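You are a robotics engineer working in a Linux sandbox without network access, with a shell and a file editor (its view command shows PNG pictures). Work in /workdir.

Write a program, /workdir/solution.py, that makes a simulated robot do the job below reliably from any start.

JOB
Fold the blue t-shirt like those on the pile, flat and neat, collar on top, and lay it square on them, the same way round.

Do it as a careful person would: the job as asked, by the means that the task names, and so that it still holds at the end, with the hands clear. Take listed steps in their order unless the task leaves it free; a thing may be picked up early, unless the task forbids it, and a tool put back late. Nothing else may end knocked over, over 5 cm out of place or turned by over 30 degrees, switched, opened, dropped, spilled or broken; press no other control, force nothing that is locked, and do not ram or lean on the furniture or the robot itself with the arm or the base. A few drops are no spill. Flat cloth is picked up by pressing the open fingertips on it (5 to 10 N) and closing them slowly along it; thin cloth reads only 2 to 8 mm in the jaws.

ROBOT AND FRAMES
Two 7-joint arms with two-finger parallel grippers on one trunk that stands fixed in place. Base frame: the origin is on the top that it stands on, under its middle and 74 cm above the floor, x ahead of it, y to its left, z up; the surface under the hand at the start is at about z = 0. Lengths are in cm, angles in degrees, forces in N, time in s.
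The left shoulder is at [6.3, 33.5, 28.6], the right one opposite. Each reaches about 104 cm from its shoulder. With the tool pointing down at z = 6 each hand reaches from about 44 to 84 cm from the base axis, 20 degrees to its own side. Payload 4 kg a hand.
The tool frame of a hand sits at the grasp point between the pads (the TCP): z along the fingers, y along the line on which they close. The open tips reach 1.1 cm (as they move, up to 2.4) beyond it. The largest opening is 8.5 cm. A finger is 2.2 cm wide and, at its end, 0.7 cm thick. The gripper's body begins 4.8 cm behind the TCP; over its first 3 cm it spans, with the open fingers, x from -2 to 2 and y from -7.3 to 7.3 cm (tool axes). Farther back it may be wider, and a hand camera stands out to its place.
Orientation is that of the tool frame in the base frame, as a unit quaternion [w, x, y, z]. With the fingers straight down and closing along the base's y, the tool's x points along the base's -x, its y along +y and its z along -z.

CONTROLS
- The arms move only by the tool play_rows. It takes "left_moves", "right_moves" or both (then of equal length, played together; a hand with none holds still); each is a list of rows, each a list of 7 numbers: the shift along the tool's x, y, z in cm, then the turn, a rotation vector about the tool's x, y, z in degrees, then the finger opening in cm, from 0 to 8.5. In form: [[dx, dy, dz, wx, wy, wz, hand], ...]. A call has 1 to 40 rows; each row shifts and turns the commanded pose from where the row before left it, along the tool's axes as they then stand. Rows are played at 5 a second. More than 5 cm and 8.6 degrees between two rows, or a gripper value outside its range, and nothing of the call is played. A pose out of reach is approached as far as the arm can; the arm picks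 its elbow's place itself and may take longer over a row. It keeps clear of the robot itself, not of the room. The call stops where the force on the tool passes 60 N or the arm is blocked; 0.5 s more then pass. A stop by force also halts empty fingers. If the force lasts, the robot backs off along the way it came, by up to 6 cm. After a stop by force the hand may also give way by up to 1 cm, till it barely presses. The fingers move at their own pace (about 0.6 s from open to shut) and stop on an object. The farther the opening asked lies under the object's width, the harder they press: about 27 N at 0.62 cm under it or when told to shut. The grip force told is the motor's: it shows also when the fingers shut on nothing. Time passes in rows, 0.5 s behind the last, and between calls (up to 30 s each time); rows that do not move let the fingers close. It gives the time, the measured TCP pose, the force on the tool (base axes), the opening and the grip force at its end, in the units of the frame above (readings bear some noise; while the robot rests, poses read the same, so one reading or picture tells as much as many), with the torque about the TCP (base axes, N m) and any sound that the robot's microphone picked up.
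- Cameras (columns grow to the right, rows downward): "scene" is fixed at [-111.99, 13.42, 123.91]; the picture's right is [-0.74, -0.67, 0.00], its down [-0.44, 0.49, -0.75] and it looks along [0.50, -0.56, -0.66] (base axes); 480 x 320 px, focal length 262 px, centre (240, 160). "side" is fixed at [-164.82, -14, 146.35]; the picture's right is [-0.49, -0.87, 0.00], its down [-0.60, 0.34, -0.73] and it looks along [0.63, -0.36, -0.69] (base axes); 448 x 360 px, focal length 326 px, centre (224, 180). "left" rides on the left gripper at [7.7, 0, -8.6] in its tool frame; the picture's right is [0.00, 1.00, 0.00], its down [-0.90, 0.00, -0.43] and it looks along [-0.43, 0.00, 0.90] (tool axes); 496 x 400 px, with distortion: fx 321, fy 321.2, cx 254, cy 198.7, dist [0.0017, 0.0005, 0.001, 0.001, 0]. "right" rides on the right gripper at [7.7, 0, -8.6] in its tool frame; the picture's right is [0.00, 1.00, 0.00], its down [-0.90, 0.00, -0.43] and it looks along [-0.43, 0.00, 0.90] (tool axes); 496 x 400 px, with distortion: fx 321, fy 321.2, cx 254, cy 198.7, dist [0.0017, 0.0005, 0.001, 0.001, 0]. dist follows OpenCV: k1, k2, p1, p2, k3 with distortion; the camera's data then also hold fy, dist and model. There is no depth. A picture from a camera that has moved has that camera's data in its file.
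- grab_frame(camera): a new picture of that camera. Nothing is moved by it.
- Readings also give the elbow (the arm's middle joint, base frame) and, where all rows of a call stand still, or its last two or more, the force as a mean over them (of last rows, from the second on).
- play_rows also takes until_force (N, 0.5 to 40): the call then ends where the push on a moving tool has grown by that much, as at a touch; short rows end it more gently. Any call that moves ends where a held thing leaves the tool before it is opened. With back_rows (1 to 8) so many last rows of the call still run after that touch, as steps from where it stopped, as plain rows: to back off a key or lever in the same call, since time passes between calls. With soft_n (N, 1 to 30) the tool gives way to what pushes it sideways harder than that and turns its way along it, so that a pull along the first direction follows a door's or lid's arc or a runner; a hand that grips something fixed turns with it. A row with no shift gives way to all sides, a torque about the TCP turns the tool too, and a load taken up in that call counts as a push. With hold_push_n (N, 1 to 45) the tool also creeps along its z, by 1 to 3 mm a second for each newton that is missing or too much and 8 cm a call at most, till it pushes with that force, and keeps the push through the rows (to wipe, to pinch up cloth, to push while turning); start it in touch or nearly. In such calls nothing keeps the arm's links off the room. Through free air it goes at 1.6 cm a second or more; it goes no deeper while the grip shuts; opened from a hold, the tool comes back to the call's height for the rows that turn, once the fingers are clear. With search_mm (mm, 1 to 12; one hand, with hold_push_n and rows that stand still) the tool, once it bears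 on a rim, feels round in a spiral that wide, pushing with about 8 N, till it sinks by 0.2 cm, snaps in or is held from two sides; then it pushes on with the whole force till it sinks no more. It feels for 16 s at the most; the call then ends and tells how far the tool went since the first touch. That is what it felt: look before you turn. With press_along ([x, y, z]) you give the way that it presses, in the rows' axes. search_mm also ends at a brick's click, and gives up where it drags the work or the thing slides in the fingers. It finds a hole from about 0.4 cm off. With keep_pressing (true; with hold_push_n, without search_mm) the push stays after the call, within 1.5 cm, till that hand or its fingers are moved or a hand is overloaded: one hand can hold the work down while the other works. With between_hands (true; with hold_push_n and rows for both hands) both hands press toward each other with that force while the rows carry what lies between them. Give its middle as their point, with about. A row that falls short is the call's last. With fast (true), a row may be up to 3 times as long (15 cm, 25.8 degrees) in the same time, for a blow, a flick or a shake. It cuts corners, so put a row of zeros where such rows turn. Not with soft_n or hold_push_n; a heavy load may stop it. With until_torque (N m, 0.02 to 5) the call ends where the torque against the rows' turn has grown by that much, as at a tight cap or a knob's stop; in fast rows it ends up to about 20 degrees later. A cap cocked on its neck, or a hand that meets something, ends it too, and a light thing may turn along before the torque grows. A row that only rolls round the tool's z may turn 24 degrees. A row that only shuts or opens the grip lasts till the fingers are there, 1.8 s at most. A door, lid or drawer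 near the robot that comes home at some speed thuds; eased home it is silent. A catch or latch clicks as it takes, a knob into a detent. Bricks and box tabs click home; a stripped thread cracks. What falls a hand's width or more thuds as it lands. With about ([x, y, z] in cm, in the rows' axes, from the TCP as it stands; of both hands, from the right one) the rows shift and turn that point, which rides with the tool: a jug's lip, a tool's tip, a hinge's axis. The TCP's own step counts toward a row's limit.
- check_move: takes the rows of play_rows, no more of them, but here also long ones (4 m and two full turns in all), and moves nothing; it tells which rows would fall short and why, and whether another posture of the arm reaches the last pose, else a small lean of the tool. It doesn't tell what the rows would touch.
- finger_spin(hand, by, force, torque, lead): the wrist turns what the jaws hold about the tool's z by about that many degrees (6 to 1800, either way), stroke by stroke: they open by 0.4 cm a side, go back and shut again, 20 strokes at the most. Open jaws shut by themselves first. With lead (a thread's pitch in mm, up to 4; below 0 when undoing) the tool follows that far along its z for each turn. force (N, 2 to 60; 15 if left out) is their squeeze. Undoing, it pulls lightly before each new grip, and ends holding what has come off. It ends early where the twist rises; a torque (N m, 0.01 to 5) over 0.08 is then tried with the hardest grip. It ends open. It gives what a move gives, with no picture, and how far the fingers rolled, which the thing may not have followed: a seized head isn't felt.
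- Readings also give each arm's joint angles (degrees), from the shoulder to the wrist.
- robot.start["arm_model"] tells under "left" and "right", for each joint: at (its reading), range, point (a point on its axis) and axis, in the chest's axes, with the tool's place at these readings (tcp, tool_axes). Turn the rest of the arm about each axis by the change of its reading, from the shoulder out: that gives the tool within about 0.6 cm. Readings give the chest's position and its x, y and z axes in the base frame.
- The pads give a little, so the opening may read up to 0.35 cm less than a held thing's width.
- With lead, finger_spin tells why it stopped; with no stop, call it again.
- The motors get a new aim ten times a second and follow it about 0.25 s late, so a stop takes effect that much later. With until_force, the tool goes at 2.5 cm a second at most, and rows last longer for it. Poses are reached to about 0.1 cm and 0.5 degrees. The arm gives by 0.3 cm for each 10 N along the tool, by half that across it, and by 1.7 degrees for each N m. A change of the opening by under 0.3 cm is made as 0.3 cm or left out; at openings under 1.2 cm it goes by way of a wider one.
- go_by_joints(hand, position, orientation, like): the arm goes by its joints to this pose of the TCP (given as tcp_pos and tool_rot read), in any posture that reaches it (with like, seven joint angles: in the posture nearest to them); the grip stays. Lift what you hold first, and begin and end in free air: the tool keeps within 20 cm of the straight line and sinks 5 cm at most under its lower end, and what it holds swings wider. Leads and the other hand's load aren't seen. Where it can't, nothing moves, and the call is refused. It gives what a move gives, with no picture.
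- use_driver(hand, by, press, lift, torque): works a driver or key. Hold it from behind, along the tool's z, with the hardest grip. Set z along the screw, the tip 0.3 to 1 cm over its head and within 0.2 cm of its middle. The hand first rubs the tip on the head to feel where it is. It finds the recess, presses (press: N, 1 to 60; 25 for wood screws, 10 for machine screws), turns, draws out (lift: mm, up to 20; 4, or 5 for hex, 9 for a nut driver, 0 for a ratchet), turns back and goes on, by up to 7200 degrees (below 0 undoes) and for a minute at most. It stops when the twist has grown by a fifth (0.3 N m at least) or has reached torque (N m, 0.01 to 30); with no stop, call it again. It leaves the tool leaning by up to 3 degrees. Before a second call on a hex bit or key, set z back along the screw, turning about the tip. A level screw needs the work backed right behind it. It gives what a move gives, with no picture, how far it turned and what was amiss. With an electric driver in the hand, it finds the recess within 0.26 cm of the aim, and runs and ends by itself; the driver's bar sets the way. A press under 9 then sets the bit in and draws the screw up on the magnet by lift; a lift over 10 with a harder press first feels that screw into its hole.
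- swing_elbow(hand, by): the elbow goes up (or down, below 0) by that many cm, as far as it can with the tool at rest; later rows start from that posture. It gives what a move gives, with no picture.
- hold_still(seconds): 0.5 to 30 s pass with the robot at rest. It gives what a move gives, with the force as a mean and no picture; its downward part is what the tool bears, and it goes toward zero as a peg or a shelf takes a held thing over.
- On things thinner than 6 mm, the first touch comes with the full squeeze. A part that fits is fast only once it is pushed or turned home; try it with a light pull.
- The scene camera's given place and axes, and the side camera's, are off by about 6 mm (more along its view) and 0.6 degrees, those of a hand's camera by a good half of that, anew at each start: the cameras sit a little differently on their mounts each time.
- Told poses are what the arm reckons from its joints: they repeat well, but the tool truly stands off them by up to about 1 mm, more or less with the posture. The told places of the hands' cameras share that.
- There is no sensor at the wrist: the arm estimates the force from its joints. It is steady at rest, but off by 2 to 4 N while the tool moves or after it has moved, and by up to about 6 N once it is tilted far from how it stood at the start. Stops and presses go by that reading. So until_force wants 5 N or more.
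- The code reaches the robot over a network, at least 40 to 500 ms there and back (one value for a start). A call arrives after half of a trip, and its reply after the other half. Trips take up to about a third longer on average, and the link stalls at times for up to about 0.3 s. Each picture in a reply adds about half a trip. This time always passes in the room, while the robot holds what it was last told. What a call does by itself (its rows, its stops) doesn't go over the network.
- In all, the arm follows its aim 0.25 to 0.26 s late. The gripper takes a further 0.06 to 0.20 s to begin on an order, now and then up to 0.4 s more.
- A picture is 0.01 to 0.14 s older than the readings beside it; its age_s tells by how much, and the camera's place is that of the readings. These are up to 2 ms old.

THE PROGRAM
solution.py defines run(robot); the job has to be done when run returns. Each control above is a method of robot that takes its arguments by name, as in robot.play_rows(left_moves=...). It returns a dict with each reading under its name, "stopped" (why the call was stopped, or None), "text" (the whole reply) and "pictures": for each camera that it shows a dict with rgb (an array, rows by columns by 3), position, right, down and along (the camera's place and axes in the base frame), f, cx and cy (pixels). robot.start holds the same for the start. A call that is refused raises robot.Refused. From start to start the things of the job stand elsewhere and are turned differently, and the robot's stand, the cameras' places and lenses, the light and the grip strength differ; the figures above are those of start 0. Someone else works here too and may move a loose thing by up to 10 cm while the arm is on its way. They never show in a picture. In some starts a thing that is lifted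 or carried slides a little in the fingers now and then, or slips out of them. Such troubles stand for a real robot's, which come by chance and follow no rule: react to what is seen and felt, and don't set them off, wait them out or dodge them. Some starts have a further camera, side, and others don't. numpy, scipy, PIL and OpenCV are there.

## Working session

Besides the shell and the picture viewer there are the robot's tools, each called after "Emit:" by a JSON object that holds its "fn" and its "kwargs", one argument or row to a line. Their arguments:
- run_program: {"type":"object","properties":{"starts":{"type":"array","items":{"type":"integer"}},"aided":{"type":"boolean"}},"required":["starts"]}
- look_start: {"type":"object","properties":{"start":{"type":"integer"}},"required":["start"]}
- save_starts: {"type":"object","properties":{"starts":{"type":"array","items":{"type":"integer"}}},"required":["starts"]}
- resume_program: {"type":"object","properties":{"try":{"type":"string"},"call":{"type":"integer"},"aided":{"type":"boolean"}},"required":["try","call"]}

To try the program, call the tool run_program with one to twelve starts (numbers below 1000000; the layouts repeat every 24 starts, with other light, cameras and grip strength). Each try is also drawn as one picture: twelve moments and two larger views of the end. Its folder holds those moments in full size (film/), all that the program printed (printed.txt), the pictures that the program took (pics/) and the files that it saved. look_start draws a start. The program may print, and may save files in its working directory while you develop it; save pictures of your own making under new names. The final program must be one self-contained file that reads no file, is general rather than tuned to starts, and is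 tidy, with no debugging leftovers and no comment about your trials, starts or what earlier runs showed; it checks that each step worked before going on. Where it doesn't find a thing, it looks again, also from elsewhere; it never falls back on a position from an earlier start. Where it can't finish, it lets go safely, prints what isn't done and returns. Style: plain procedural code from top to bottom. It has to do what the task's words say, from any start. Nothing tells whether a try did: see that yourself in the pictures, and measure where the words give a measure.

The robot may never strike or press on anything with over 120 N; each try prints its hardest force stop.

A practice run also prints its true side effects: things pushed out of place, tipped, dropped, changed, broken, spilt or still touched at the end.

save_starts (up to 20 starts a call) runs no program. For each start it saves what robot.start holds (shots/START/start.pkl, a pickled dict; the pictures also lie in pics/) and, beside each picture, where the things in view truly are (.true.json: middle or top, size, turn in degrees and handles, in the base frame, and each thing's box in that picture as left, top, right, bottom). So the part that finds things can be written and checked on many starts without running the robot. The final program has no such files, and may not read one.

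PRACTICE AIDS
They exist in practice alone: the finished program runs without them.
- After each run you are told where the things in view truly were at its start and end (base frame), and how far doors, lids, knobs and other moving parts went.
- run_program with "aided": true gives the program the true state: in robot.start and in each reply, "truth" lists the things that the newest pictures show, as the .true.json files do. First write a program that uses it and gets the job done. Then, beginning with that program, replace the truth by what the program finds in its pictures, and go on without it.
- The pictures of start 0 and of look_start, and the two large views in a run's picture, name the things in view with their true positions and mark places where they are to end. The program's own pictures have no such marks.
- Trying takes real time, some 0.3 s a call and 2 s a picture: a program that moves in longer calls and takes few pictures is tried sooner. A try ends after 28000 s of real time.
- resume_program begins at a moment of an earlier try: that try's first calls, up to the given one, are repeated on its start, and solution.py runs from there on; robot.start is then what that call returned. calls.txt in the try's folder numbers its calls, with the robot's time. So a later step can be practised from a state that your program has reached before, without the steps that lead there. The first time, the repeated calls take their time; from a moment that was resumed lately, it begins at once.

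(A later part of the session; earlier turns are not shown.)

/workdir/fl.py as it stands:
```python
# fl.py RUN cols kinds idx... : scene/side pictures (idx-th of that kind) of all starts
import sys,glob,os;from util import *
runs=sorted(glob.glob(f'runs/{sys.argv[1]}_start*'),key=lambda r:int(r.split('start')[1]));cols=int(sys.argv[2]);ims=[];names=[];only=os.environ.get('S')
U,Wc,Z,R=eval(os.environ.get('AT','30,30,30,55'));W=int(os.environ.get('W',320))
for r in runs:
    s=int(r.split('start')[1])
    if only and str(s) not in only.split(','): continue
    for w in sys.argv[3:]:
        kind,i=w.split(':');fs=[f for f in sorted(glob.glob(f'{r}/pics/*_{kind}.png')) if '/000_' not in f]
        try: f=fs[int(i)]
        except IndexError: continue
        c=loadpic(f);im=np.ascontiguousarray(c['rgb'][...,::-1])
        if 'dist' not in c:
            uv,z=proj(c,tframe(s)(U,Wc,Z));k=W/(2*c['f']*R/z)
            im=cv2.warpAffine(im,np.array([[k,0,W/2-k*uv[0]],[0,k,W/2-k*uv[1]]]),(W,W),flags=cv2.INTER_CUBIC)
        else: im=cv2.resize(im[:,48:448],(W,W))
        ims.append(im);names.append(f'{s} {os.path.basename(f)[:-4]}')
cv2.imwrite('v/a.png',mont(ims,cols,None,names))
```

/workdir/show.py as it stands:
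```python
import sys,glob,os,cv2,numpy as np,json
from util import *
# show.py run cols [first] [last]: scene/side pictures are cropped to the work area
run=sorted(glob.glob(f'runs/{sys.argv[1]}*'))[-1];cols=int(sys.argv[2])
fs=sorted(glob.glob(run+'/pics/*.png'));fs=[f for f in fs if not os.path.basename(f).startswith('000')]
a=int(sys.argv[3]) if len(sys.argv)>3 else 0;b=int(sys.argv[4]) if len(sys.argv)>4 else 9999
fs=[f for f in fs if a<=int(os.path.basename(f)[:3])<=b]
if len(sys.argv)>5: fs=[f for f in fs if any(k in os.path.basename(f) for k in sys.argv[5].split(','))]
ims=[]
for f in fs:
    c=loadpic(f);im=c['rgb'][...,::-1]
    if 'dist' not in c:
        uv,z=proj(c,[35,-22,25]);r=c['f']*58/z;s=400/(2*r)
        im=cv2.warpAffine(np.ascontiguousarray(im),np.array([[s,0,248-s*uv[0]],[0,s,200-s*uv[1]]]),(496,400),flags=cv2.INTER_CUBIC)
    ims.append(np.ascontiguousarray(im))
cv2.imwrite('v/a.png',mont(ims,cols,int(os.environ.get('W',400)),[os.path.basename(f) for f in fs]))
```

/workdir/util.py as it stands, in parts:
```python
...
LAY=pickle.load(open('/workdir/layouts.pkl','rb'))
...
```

View /workdir/v/a.png

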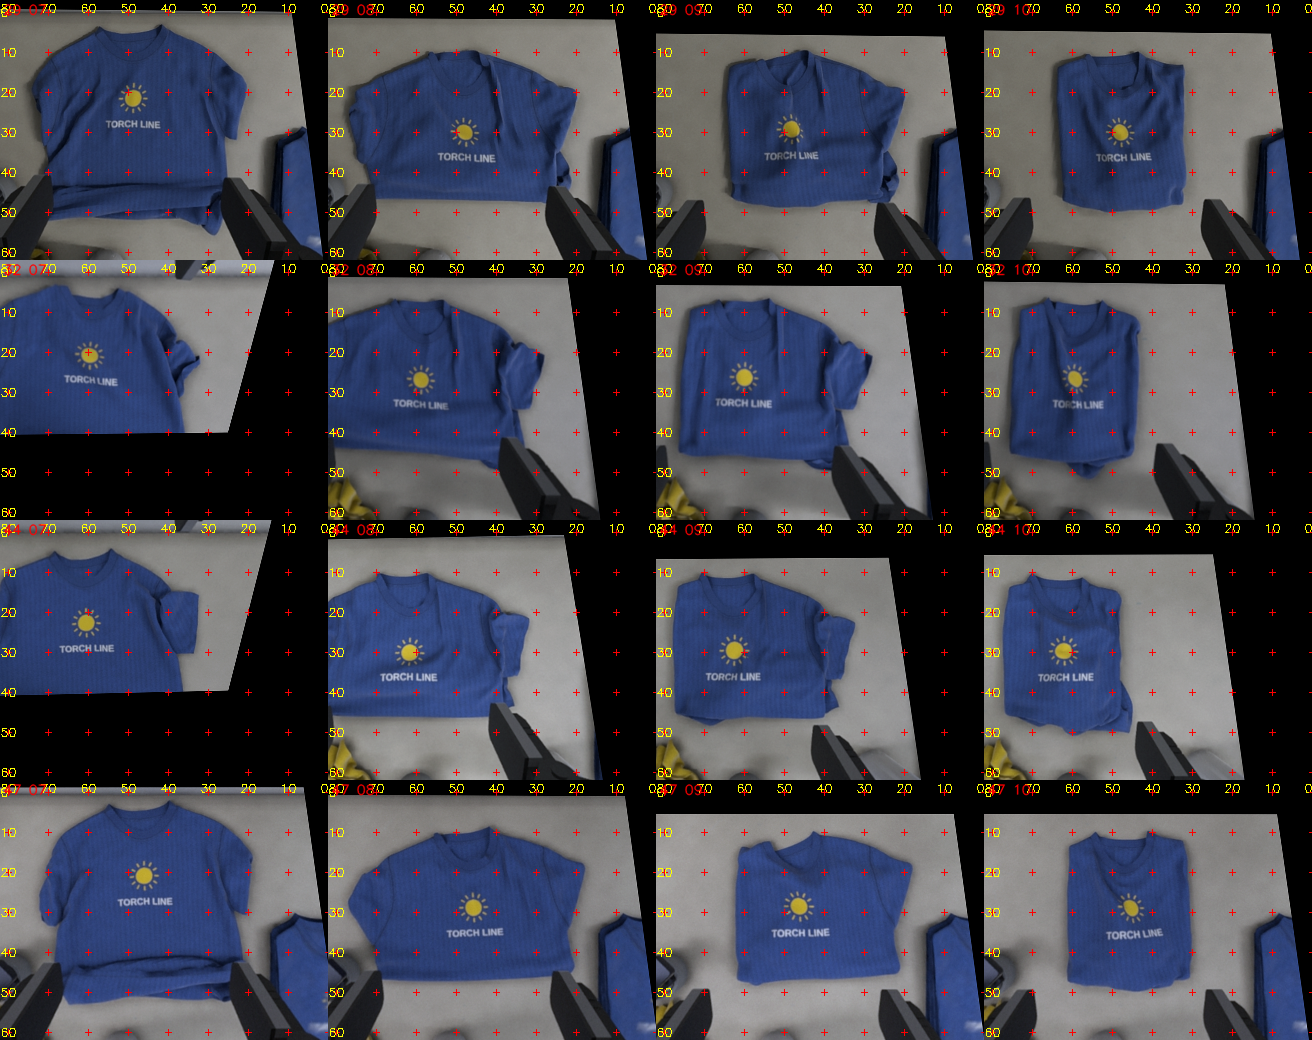

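```bash
cd /workdir
S=29,32 K=7 python3 res.py 022 4 -2 -1 && cp v/a.png v/b.png && S=29,32,47,44 AT=10,30,20,40 W=330 python3 fl.py 022 4 scene:4 side:0 ; grep -A30 "\* package" runs/022_start29/log.txt | grep -v "  J " | cut -c1-200;  grep -A30 "\* package" runs/022_start32/log.txt | grep -v "  J " | cut -c1-200 | head -16
```

```text
   * package 39.46 14.95 15.79 [15.58, 15.86, 14.36, 15.83]
   * short 12.0 38.2 [[-0.0, 0.0, 136.0], [-6.0, 6.0, 136.0]]
[1110s t=163.8] play  l:[59.1, 46.5, 11.6] [0, 0, 136] Fz-1.5 o4.03 r:[35.7, 46.0, 11.4] [-6, 6, 136] Fz0.2 o4.09
[1174s t=171.7] play  l:[59.0, 46.4, 3.0] [0, 0, 136] Fz9.6 o0.75 r:[35.4, 45.6, 3.2] [-6, 6, 136] Fz18.2 o0.87
[1186s t=172.8] wait  l:[59.0, 46.4, 3.0] [0, 0, 136] Fz9.6 o0.75 r:[35.4, 45.6, 3.2] [-6, 6, 136] Fz18.4 o0.87
[1248s t=181.2] play  l:[12.2, 15.7, 43.6] [95, -4, 86] Fz0.7 o0.35 r:[-12.9, 17.2, 43.9] [62, 34, 119] Fz-3.5 o0.29
[1256s t=182.9] wait  l:[12.1, 15.7, 43.6] [95, -4, 86] Fz0.4 o0.35 r:[-12.9, 17.2, 43.8] [62, 34, 119] Fz-3.0 o0.29
[1317s t=191.1] play  l:[13.7, 50.0, 6.3] [-1, -62, 167] Fz0.0 o0.32 r:[-11.4, 53.4, 7.4] [14, 12, 132] Fz1.5 o0.23
[1332s t=193.9] play  l:[17.9, 45.7, 14.2] [-1, -62, 167] Fz-0.1 o2.99 r:[-11.2, 55.3, 17.2] [14, 11, 132] Fz1.1 o2.96
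[1335s t=196.3] play  l:[49.9, 22.0, 38.1] [0, 0, 129] Fz0.1 o8.53 r:[5.8, 46.2, 45.4] [16, 5, 225] Fz0.4 o8.53
   cam 11
   * slide ('F', [-0.9, 14.8], 1.5) [-1.8, 51.1] [0.9, 63.7]
[1339s t=198.7] play  l:[49.9, 22.0, 38.0] [0, 0, 129] Fz-0.7 o8.53 r:[-1.8, 51.0, 15.1] [0, 0, 136] Fz2.7 o4.09
[1390s t=206.6] play  l:[49.9, 22.0, 38.0] [0, 0, 129] Fz-0.7 o8.53 r:[-2.0, 51.0, 6.5] [0, 0, 136] Fz6.1 o0.64
[1399s t=207.7] wait  l:[49.9, 22.0, 38.0] [0, 0, 129] Fz-0.8 o8.53 r:[-2.0, 51.0, 6.5] [0, 0, 136] Fz6.1 o0.64
[1422s t=210.6] play  l:[49.9, 22.0, 38.0] [0, 0, 129] Fz-0.7 o8.53 r:[0.9, 63.6, 6.7] [0, 0, 136] Fz2.7 o0.32
[1434s t=213.6] play  l:[49.9, 22.0, 38.0] [0, 0, 129] Fz-0.3 o8.53 r:[0.9, 63.7, 16.6] [0, 0, 136] Fz0.1 o3.04
[1436s t=215.7] play  l:[49.9, 22.0, 38.0] [0, 0, 129] Fz-0.7 o8.53 r:[6.0, 50.1, 45.4] [16, 5, 224] Fz0.4 o8.53
   * package 40.79 15.61 15.54 [14.65, 15.22, 15.6, 15.04]
   * short 10.5 39.24 [[0.0, 9.0, 88.0], [-0.0, -9.0, 268.0]]
   plan left [0, 0, 0, 0, 0, 10] worst [71.2, 44.6, 11.3] [ 0.  9. 88.]
   plan right [0, 0, 0, 0, 0, 10] worst [48.4, 45.2, 11.3] [ -0.  -9. 268.]
[1340s t=169.3] play  l:[71.4, 44.7, 11.2] [0, 9, 88] Fz-0.2 o4.03 r:[48.3, 45.3, 11.3] [0, -9, 268] Fz0.2 o4.03
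[1422s t=177.9] play  l:[71.0, 44.3, 3.1] [1, 9, 88] Fz14.4 o0.8 r:[48.7, 44.9, 3.0] [0, -9, 268] Fz12.1 o0.72
[1435s t=179.1] wait  l:[71.0, 44.3, 3.1] [1, 9, 88] Fz14.4 o0.8 r:[48.7, 44.9, 3.0] [0, -9, 268] Fz12.1 o0.72
[1467s t=182.6] play  l:[71.1, 30.9, 23.6] [5, 9, 88] Fz0.2 o0.23 r:[47.9, 29.9, 23.3] [-36, -9, 271] Fz0.5 o0.34
[1502s t=188.1] play  l:[13.6, 30.1, 24.2] [19, -25, 75] Fz-0.3 o0.23 r:[-10.7, 29.5, 24.1] [18, -19, 268] Fz-0.9 o0.34
   plan left [4, 5, 8, 4, 3, 2, 2, 5] worst [13.1, 42.4, 18.2] [  0. -21.  91.]
[1541s t=193.8] play  l:[12.6, 55.4, 7.3] [-32, -20, 106] Fz-1.4 o0.23 r:[-12.2, 54.8, 7.6] [-31, -4, 262] Fz1.3 o0.34
[1553s t=196.1] play  l:[14.6, 52.2, 16.6] [-32, -20, 106] Fz-1.9 o3.04 r:[-11.9, 51.7, 17.0] [-31, -4, 262] Fz0.9 o2.96
[1555s t=199.4] play  l:[49.8, 21.9, 38.0] [0, 0, 131] Fz-0.1 o8.47 r:[0.0, 49.0, 45.8] [15, 0, 179] Fz-0.8 o8.51
   cam 11
   * slide ('F', [-2.1, 18.8], -2.1) [-0.7, 56.4] [-0.6, 66.3]
[1558s t=202.8] play  l:[49.8, 21.9, 38.1] [0, 0, 131] Fz0.0 o8.47 r:[-1.1, 56.4, 15.1] [0, 9, 87] Fz-0.3 o4.03
```

View /workdir/v/b.png

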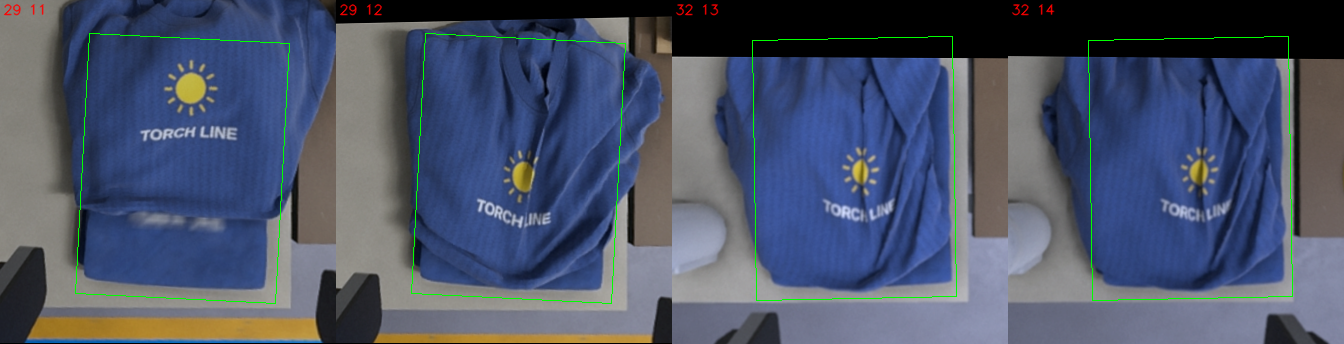

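View /workdir/v/a.png

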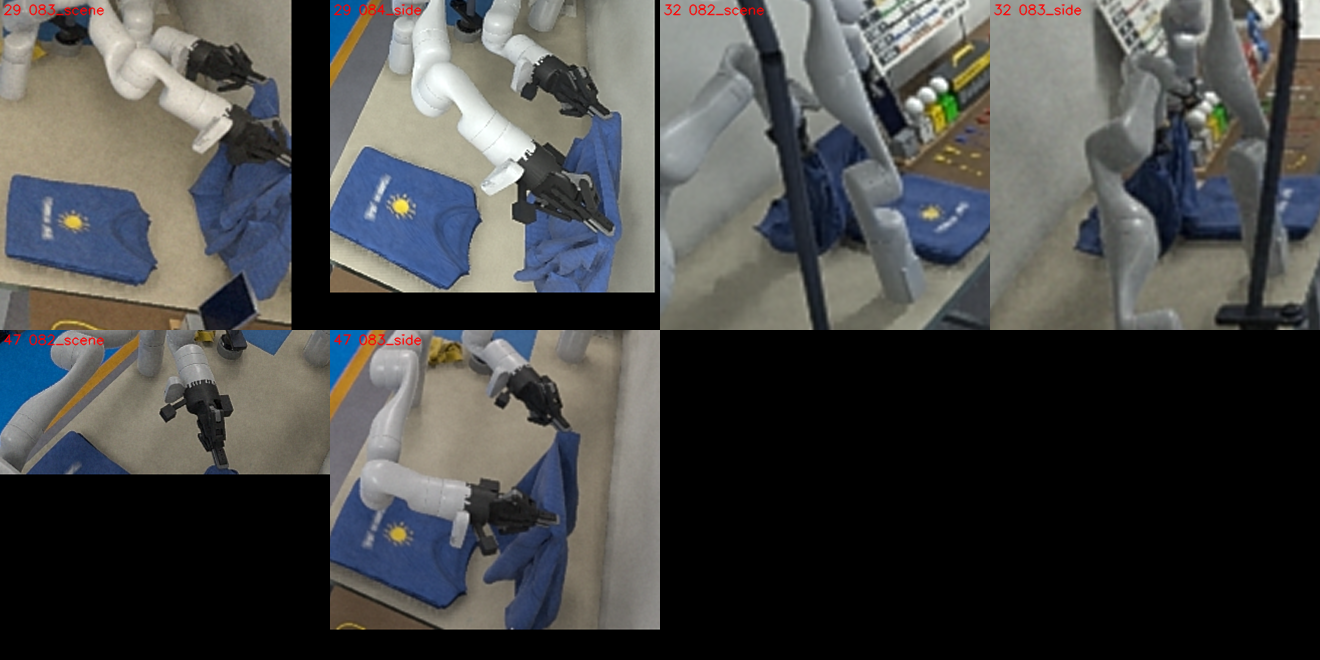

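```bash
cd /workdir
cut -c1-150 runs/012_start5/printed.txt | grep -v " J " | head -30; cut -c1-150 runs/014_start5/printed.txt | grep -v " J " | head; ls runs/012_start5/pics runs/006_start24/pics runs/00[789]_start24/pics | tr '\n' ' '; W=380 python3 show.py 012 4
```

```text
[140s t=79.5] play  l:[52.1, 38.4, 14.4] [0, 0, 135] Fz-0.8 o5.05 r:[28.3, 38.3, 14.5] [0, 0, 135] Fz1.4 o5.05
[168s t=83.7] play  l:[51.7, 38.7, 3.1] [0, -1, 135] Fz9.4 o0.81 r:[28.5, 38.5, 3.0] [0, 0, 135] Fz13.1 o0.76
[197s t=88.2] play  l:[51.7, 22.2, 47.3] [3, -7, 135] Fz0.6 o0.76 r:[28.5, 22.0, 47.4] [8, 0, 135] Fz-0.8 o0.73
   own [[46.2, 22.1, 34.6], [26.5, 22.9, 28.3], [33.0, 22.1, 22.1], [52.8, 25.6, 16.9]] neck [38.7, 19.0, 13.3] open 0.11 top 47.5
   own [[46.3, 22.2, 34.6], [26.5, 23.1, 28.3], [33.0, 22.3, 22.1], [53.2, 25.3, 16.8]] neck [38.8, 19.2, 13.3] open 0.11 top 47.5
[218s t=91.8] play  l:[10.8, 26.3, 47.9] [41, -54, 135] Fz-0.3 o0.73 r:[-12.9, 27.6, 48.1] [44, -5, 135] Fz-0.5 o0.73
[223s t=93.0] hold  l:[10.8, 26.4, 48.0] [41, -54, 135] Fz-1.7 o0.73 r:[-12.8, 27.6, 48.1] [44, -6, 135] Fz0.5 o0.73
   own [[3.3, 26.8, 38.7], [-15.7, 28.9, 28.0], [-12.3, 24.1, 23.0], [8.8, 24.9, 19.1]] neck [-1.7, 25.5, 16.8] open 0.11 top 50.8
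   own [[3.3, 26.9, 38.7], [-16.1, 28.9, 28.1], [-12.4, 24.1, 22.9], [7.9, 25.1, 19.0]] neck [-1.8, 25.8, 16.9] open 0.11 top 50.8
[258s t=98.5] play  l:[12.3, 62.3, 7.5] [20, -74, 125] Fz1.7 o0.73 r:[-11.0, 63.5, 7.7] [0, 0, 135] Fz3.9 o0.73
   own [[3.2, 54.3, 6.5], [-12.0, 48.1, 4.1], [-8.9, 41.5, 4.2], [11.0, 37.7, 4.0]] neck [-1.2, 33.9, 4.1] open 0.29 top 11.1
[271s t=101.4] play  l:[27.2, 55.9, 20.4] [20, -74, 125] Fz0.6 o3.0 r:[-11.0, 63.6, 20.5] [0, 0, 135] Fz1.0 o3.0
[273s t=104.3] play  l:[50.0, 25.0, 30.2] [0, 0, 135] Fz1.3 o8.53 r:[5.6, 46.0, 39.8] [10, -11, 135] Fz-0.5 o8.53
   own [[3.0, 54.1, 6.4], [-11.9, 48.0, 4.1], [-8.9, 41.5, 4.0], [11.0, 37.7, 4.0]] neck [-1.2, 33.9, 4.1] open 0.3 top 10.5
peek -10 [12.5, 33.8, 15.8] [ -6.  24. 105.]
[208s t=96.3] play  l:[72.0, 17.9, 38.0] [0, 0, 45] Fz0.6 o8.53 r:[12.5, 33.9, 15.9] [-6, 24, 105] Fz0.5 o8.53
   own [[38.8, 6.9, 0.5], [30.8, 7.1, 0.4], [39.5, 16.5, 0.1], [33.0, 18.1, 0.9]] neck [35.7, 4.8, 0.4] open 0.27 top 6.3
[212s t=103.1] play  l:[47.1, 36.0, 14.3] [39, -39, 135] Fz0.9 o5.05 r:[26.1, 36.1, 14.3] [0, 0, 135] Fz0.5 o5.0
[246s t=108.1] play  l:[46.8, 36.1, 2.8] [39, -40, 135] Fz10.5 o0.43 r:[25.7, 35.7, 3.1] [1, 0, 135] Fz14.6 o0.32
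[282s t=113.9] play  l:[39.2, 17.9, 42.6] [38, -38, 135] Fz-0.8 o0.43 r:[18.3, 18.6, 43.5] [11, 11, 135] Fz-0.5 o0.32
   own [[34.7, 17.3, 10.0], [25.0, 19.7, 11.0], [14.2, 23.3, 12.6], [34.4, 21.1, 15.3]] neck [30.8, 15.0, 8.9] open 0.1 top 43.7
   own [[34.6, 16.8, 10.1], [25.0, 19.1, 11.0], [14.3, 22.8, 12.6], [34.4, 20.9, 15.3]] neck [30.7, 14.4, 8.9] open 0.1 top 43.7
[330s t=120.8] play  l:[11.0, 47.9, 6.7] [33, -51, 141] Fz7.5 o0.41 r:[-10.3, 49.5, 7.4] [3, 3, 132] Fz2.4 o0.27
   own [[5.3, 21.6, 0.5], [-4.2, 23.9, 0.8], [-17.8, 30.5, 0.1], [5.9, 28.4, 3.8]] neck [1.6, 18.5, 1.0] open 0.31 top 8.2
runs/006_start24/pics: 036_right.json 036_right.png 039_right.json 039_right.png 041_right.json 041_right.png 042_scene.json 042_scene.png  runs/007_start24/pics: 044_scene.json 044_scene.png 046_left.json 046_left.png 047_right.json 047_right.png 051_left.json 051_left.png 052_right.json 052_right.png 054_left.json 054_left.png 055_right.json 055_right.png 059_scene.json 059_scene.png 067_right.json 067_right.png 068_scene.json 068_scene.png  runs/008_start24/pics: 045_scene.json 045_scene.png 048_left.json 048_left.png 049_right.json 049_right.png 053_left.json 053_left.png 054_right.json 054_right.png 056_left.json 056_left.png 057_right.json 057_right.png 062_scene.json 062_scene.png 072_right.json 072_right.png 073_scene.json 073_scene.png  runs/009_start24/pics: 074_scene.json 074_scene.png 083_scene.json 083_scene.png 085_right.json 085_right.png 088_scene.json 088_scene.png 089_left.json 089_left.png 091_scene.json 091_scene.png 092_side.json 092_side.png 094_scene.json 094_scene.png 098_right.json 098_right.png 099_scene.json 099_scene.png  runs/012_start5/pics: 055_scene.json 055_scene.png 056_side.json 056_side.png 059_scene.json 059_scene.png 060_side.json 060_side.png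 063_scene.json 063_scene.png 067_right.json 067_right.png 068_scene.json 068_scene.png 069_side.json 069_side.png 
```

View /workdir/v/a.png

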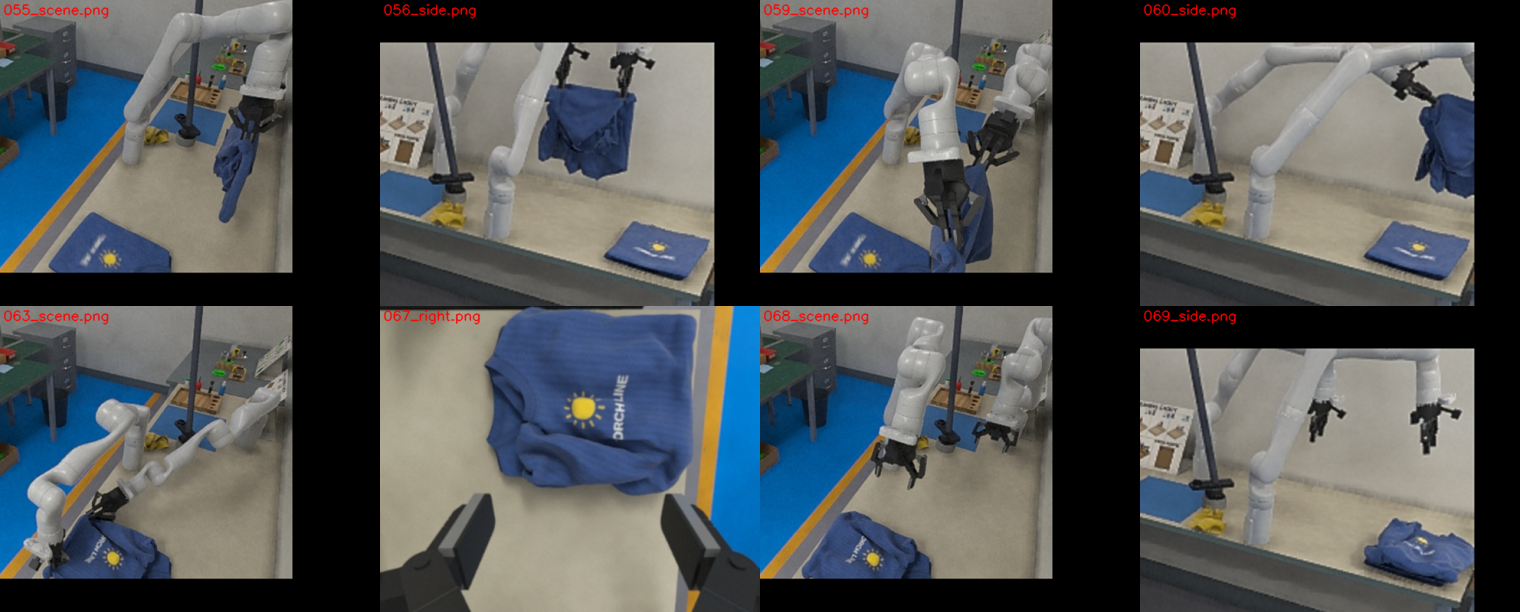

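```bash
cd /workdir && wc -l core.py motion.py job.py job_020.py && cat core.py
```

```text
  280 core.py
  392 motion.py
  362 job.py
  271 job_020.py
 1305 total
"""Fold the crumpled blue t-shirt and lay it on the pile of folded ones."""
from itertools import product

import cv2
import numpy as np
from scipy.spatial.distance import cdist
from scipy.spatial.transform import Rotation

HANDS = ("left", "right")
SHOULDER = {"left": np.array([6.0, 33.0, 28.6]), "right": np.array([6.0, -33.0, 28.6])}
UPPER_ARM, FOREARM, HAND_LENGTH = 42.1, 31.4, 31.0
CAMERA_IN_TOOL = np.array([7.7, 0.0, -8.6])
SIGHT_IN_TOOL = np.array([-0.25, 0.0, 0.97])    # the middle of what the fingers leave of the picture
TIP = 2.35          # shut fingertips beyond the TCP
UP = np.array([0.0, 0.0, 1.0])
COLUMN = np.outer([-24, -16, -8, 0], UP)        # an arm's foot, from its shoulder
GIRTH = np.array([7, 8, 9, 10, 11, 12, 11, 10, 9, 8, 7, 7, 7, 7, 6.5, 4])   # room around an arm's points
CHANGE = np.array([0.12, 0.12, 0.12, 0.06, 0.06, 0.04])     # weights of a change of pose
SAFE_HEIGHT = 20.0
REACH = 103.8       # of the fingertips from the shoulder
LEVEL = np.zeros(2)
TABLE_DEPTH = 68.0
PX = 5.0            # pixels per cm in top views

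state = {}


class Trouble(Exception):
    """A step did not work."""


def unit(v):
    v = np.asarray(v, float)
    return v / max(np.linalg.norm(v), 1e-9)


def units(rows):
    return rows / np.maximum(np.linalg.norm(rows, axis=-1, keepdims=True), 1e-9)


def heading(v):
    return np.degrees(np.arctan2(v[1], v[0]))


def direction(degrees):
    return np.array([np.cos(np.radians(degrees)), np.sin(np.radians(degrees))])


def left_of(v):
    return np.array([-v[1], v[0]])


def wrap(degrees):
    return (degrees + 180.0) % 360.0 - 180.0


def from_wall(xy):
    return state["wall"][1] - np.asarray(xy)[..., :2] @ state["wall"][0]


def along_wall(xy):
    return np.asarray(xy)[..., :2] @ left_of(state["wall"][0])


def spot(along, out, *height):
    """The point so far to the left of the robot, along the wall, and so far out from the wall."""
    normal, distance = state["wall"]
    return np.r_[along * left_of(normal) + (distance - out) * normal, height]


# A shirt's frame is its origin and the direction from its collar down; x runs across it, to the left.

def place(frame, x, y, *height):
    return np.r_[frame[0] - x * left_of(frame[1]) + y * frame[1], height]


def local(frame, xy):
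    return (np.asarray(xy)[..., :2] - frame[0]) @ np.c_[-left_of(frame[1]), frame[1]]


# ---------------------------------------------------------------- seeing

def project(cam, points):
    d = np.asarray(points, float) - np.asarray(cam["position"])
    depth = d @ np.asarray(cam["along"])
    safe = np.maximum(depth, 1e-3)
    x, y = d @ np.asarray(cam["right"]) / safe, d @ np.asarray(cam["down"]) / safe
    if cam.get("dist") is not None:
        k1, k2, p1, p2, k3 = cam["dist"]
        r = np.minimum(x * x + y * y, 2.0)
        g = 1 + k1 * r + k2 * r * r + k3 * r ** 3
        x, y = (x * g + 2 * p1 * x * y + p2 * (r + 2 * x * x),
                y * g + p1 * (r + 2 * y * y) + 2 * p2 * x * y)
    uv = np.stack([cam["cx"] + cam["f"] * x, cam["cy"] + cam.get("fy", cam["f"]) * y], -1)
    uv[depth < 1] = -1000
    return uv


def to_plane(cam, u, v, z):
    rays = (np.outer((u - cam["cx"]) / cam["f"], cam["right"])
            + np.outer((v - cam["cy"]) / cam.get("fy", cam["f"]), cam["down"]) + cam["along"])
    reach = (z - cam["position"][2]) / np.minimum(rays[:, 2:], -1e-3)
    return (np.asarray(cam["position"]) + rays * reach)[:, :2]


def table_colour(rgb):
    pixels = rgb.reshape(-1, 3).astype(float)
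    plain = (np.ptp(pixels, axis=1) < 0.35 * pixels[:, 0]) & (pixels[:, 0] > pixels[:, 2]) & (pixels[:, 0] > 70)
    return np.median(pixels[plain], 0) if plain.sum() > 500 else np.array([155.0, 148.0, 130.0])


def colours(rgb):
    """Masks of the shirts' blue and of the yellow print, in a picture whose table is grey."""
    r, g, b = cv2.split(cv2.GaussianBlur(rgb.astype(np.float32), (0, 0), 0.8))
    blue = b - r > 0.2 * (b + r) + 3
    greener = cv2.GaussianBlur(blue * (g - r - 0.38 * (b - r)), (0, 0), 3) > 0.5
    return blue & ~greener, (r - b > 0.25 * (r + b)) & (g > 0.7 * r) & (r > 80)


def top_view(cams, middle, half, z):
    """The plane at height z as seen from above; rows run along the base's x, columns along its y."""
    steps = (np.arange(int(2 * half * PX)) + 0.5) / PX - half
    x, y = np.meshgrid(middle[0] + steps, middle[1] + steps, indexing="ij")
    points = np.stack([x, y, np.full_like(x, z)], -1)
    rgb, best = np.zeros(x.shape + (3,), np.uint8), np.zeros(x.shape)
    for cam in cams:
        uv = project(cam, points).astype(np.float32)
        free = cv2.remap(cam["free"], uv[..., 0], uv[..., 1], cv2.INTER_NEAREST)
        steep = free * (cam["position"][2] - z) / np.linalg.norm(points - cam["position"], axis=-1)
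        take = steep > best
        rgb[take] = cv2.remap(cam["rgb"], uv[..., 0], uv[..., 1], cv2.INTER_LINEAR)[take]
        best = np.maximum(best, steep)
    blue, yellow = colours(rgb)
    seen = best > 0
    return {"rgb": rgb, "seen": seen, "blue": blue & seen, "yellow": yellow & seen,
            "xy": points[..., :2], "origin": points[0, 0, :2]}


def at(view, layer, xy):
    index = np.rint((np.asarray(xy) - view["origin"]) * PX).astype(int)
    index = np.clip(index, 0, layer.shape[0] - 1)
    return layer[index[..., 0], index[..., 1]]


def disc(radius):
    size = 2 * int(round(radius * PX)) + 1
    return cv2.getStructuringElement(cv2.MORPH_ELLIPSE, (size, size))


def blobs(mask, least_area):
    """Filled connected pieces of a mask, the largest first."""
    contours, _ = cv2.findContours(mask.astype(np.uint8), cv2.RETR_EXTERNAL, cv2.CHAIN_APPROX_NONE)
    found = []
    for contour in sorted(contours, key=cv2.contourArea, reverse=True):
        if cv2.contourArea(contour) >= least_area * PX * PX:
            found.append(cv2.drawContours(np.zeros(mask.shape, np.uint8), [contour], -1, 1, -1) > 0)
    return found


def outline(view, mask, spacing=0.25):
    """A blob's rim as evenly spaced points, counter-clockwise, and which of them are truly its rim."""
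    contours, _ = cv2.findContours(mask.astype(np.uint8), cv2.RETR_EXTERNAL, cv2.CHAIN_APPROX_NONE)
    rim = max(contours, key=cv2.contourArea)[:, 0, ::-1] / PX + view["origin"]
    rim = (np.roll(rim, 1, 0) + rim + np.roll(rim, -1, 0)) / 3
    if np.sum(rim[:, 0] * np.roll(rim[:, 1], -1) - rim[:, 1] * np.roll(rim[:, 0], -1)) < 0:
        rim = rim[::-1]
    closed = np.vstack([rim, rim[:1]])
    length = np.r_[0, np.cumsum(np.linalg.norm(np.diff(closed, axis=0), axis=1))]
    marks = np.arange(0, length[-1], spacing)
    rim = np.c_[np.interp(marks, length, closed[:, 0]), np.interp(marks, length, closed[:, 1])]
    inner = cv2.erode(view["seen"].astype(np.uint8), disc(0.6), borderValue=0)
    return rim, at(view, inner, rim) > 0


def fit_line(points):
    middle = points.mean(0)
    _, spread, axes = np.linalg.svd(points - middle, full_matrices=False)
    along = axes[0] * np.sign(axes[0] @ (points[-1] - points[0]) + 1e-9)
    return middle, along, spread[1] / np.sqrt(len(points))


def square_corners(rim, real, arm=7.0, slack=16.0, rough=0.16):
    """Convex corners of about a right angle with two straight edges."""
    n, k = len(rim), int(arm / 0.25)
    back, ahead = np.roll(rim, k, 0) - rim, np.roll(rim, -k, 0) - rim
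    angle = np.degrees(np.arctan2(ahead[:, 0] * back[:, 1] - ahead[:, 1] * back[:, 0],
                                  (ahead * back).sum(1))) % 360
    found = []
    for i in np.nonzero(angle < 125)[0]:
        near = np.arange(i - k, i + k + 1) % n
        if angle[i] > angle[near[k // 2:-(k // 2)]].min() or not real[near].all():
            continue
        p, a, rough_a = fit_line(rim[near[k - 3::-1]])
        q, b, rough_b = fit_line(rim[near[k + 3:]])
        spread = np.degrees(np.arccos(np.clip(a @ b, -1, 1)))
        if abs(spread - 90) < slack and max(rough_a, rough_b) < rough:
            tip = p + a * np.linalg.solve(np.c_[a, -b], q - p)[0]
            found.append({"tip": tip, "back": a, "ahead": b, "index": i,
                          "flaw": abs(spread - 90) / slack + (rough_a + rough_b) / rough})
    return found


def find_wall(cams):
    """The wall's foot: a thin dark line with plain, light surfaces on both sides."""
    points, weights = [], []
    for cam in cams:
        rgb = cv2.GaussianBlur(cam["rgb"].astype(np.float32), (0, 0), 1.2)
        grey = rgb.mean(2)
        closed = cv2.morphologyEx(grey, cv2.MORPH_CLOSE, np.ones((15, 15), np.uint8))
        plain = ((rgb.max(2) - rgb.min(2) < 0.26 * rgb.max(2)) & (closed > 0.6 * np.median(grey))
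                 & (rgb[..., 2] < 1.28 * rgb[..., 0]))
        plain = cv2.erode(plain.astype(np.uint8) & cam["free"], np.ones((21, 21), np.uint8))
        depth = 1 - grey / np.maximum(closed, 1)
        v, u = np.nonzero((depth > 0.06) & (plain > 0))
        points.append(to_plane(cam, u, v, 0.0))
        weights.append(np.minimum(depth[v, u], 0.25))
    points, weights = np.vstack(points), np.concatenate(weights)
    best = (0.0, 0.0, 0.0)
    for angle in np.arange(-90, 90, 0.5):
        votes, edges = np.histogram(points @ direction(angle), np.arange(20, 110, 0.25), weights=weights)
        votes = np.convolve(votes, np.ones(3), "same")
        if votes.max() > best[0]:
            best = (votes.max(), angle, edges[votes.argmax()] + 0.125)
    return (direction(best[1]), best[2]) if best[0] > 25 else None


def find_prints(view):
    """Frames of the prints in view, with the cloth around each: a sun, with lettering below it."""
    found = []
    for cloth in blobs(view["blue"], 300):
        inner = cv2.erode(cloth.astype(np.uint8), disc(1.0)) > 0
        discs = cv2.morphologyEx((view["yellow"] & inner).astype(np.uint8), cv2.MORPH_OPEN, disc(0.8))
        for sun in blobs(discs, 6):
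            centre = view["xy"][sun].mean(0)
            away = np.linalg.norm(view["xy"] - centre, axis=-1)
            ring = inner & view["seen"] & (away > 5.4) & (away < 12.5)
            red = view["rgb"][..., 0]
            letters = view["xy"][ring & ~view["yellow"] & (red > 1.5 * np.median(red[ring]))]
            if len(letters) > 6 * PX * PX:
                middle, along, _ = fit_line(letters)
                down = left_of(along) * np.sign(left_of(along) @ (middle - centre))
                found.append(((centre, down), cloth))
    return found


def edge_line(along, across):
    """Offset and slope of a straight edge, from points of which a few may stray."""
    if len(along) < 24:
        return None
    half = len(along) // 2
    order = np.argsort(along)
    a, b = order[:half], order[-half:]
    slope = np.median((across[b] - across[a]) / np.maximum(along[b] - along[a], 1e-3))
    return np.median(across - slope * along), slope


def collar_height(x, y):
    """Where the collar's two tips lie along a shirt, from rim points in its print's frame."""
    tips = [y[(side * x > 3) & (side * x < 11) & (y < -10) & (y > -25)] for side in (-1, 1)]
    return None if min(map(len, tips)) < 12 else np.mean([tip.min() for tip in tips])


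def folded_shape(view, frame, cloth):
    """Frame at the collar, width and length of a folded shirt that is seen whole."""
    rim, real = outline(view, cloth)
    for _ in range(2):
        x, y = local(frame, rim[real]).T
        near = (np.abs(x) < 10) & (y > 9) & (y < 25)
        end = edge_line(x[near], y[near])
        if end is None:
            return None
        frame = (frame[0], direction(heading(frame[1]) + np.degrees(np.arctan(end[1]))))
    x, y = local(frame, rim[real]).T
    sides = [x[(side * x > 8) & (side * x < 19) & (y > -10) & (y < end[0] - 3)] for side in (-1, 1)]
    collar = collar_height(x, y)
    if collar is None or min(map(len, sides)) < 40:
        return None
    right, left = map(np.median, sides)
    return {"frame": (place(frame, (left + right) / 2, collar), frame[1]), "sun": frame[0],
            "width": left - right, "length": end[0] - collar}
```

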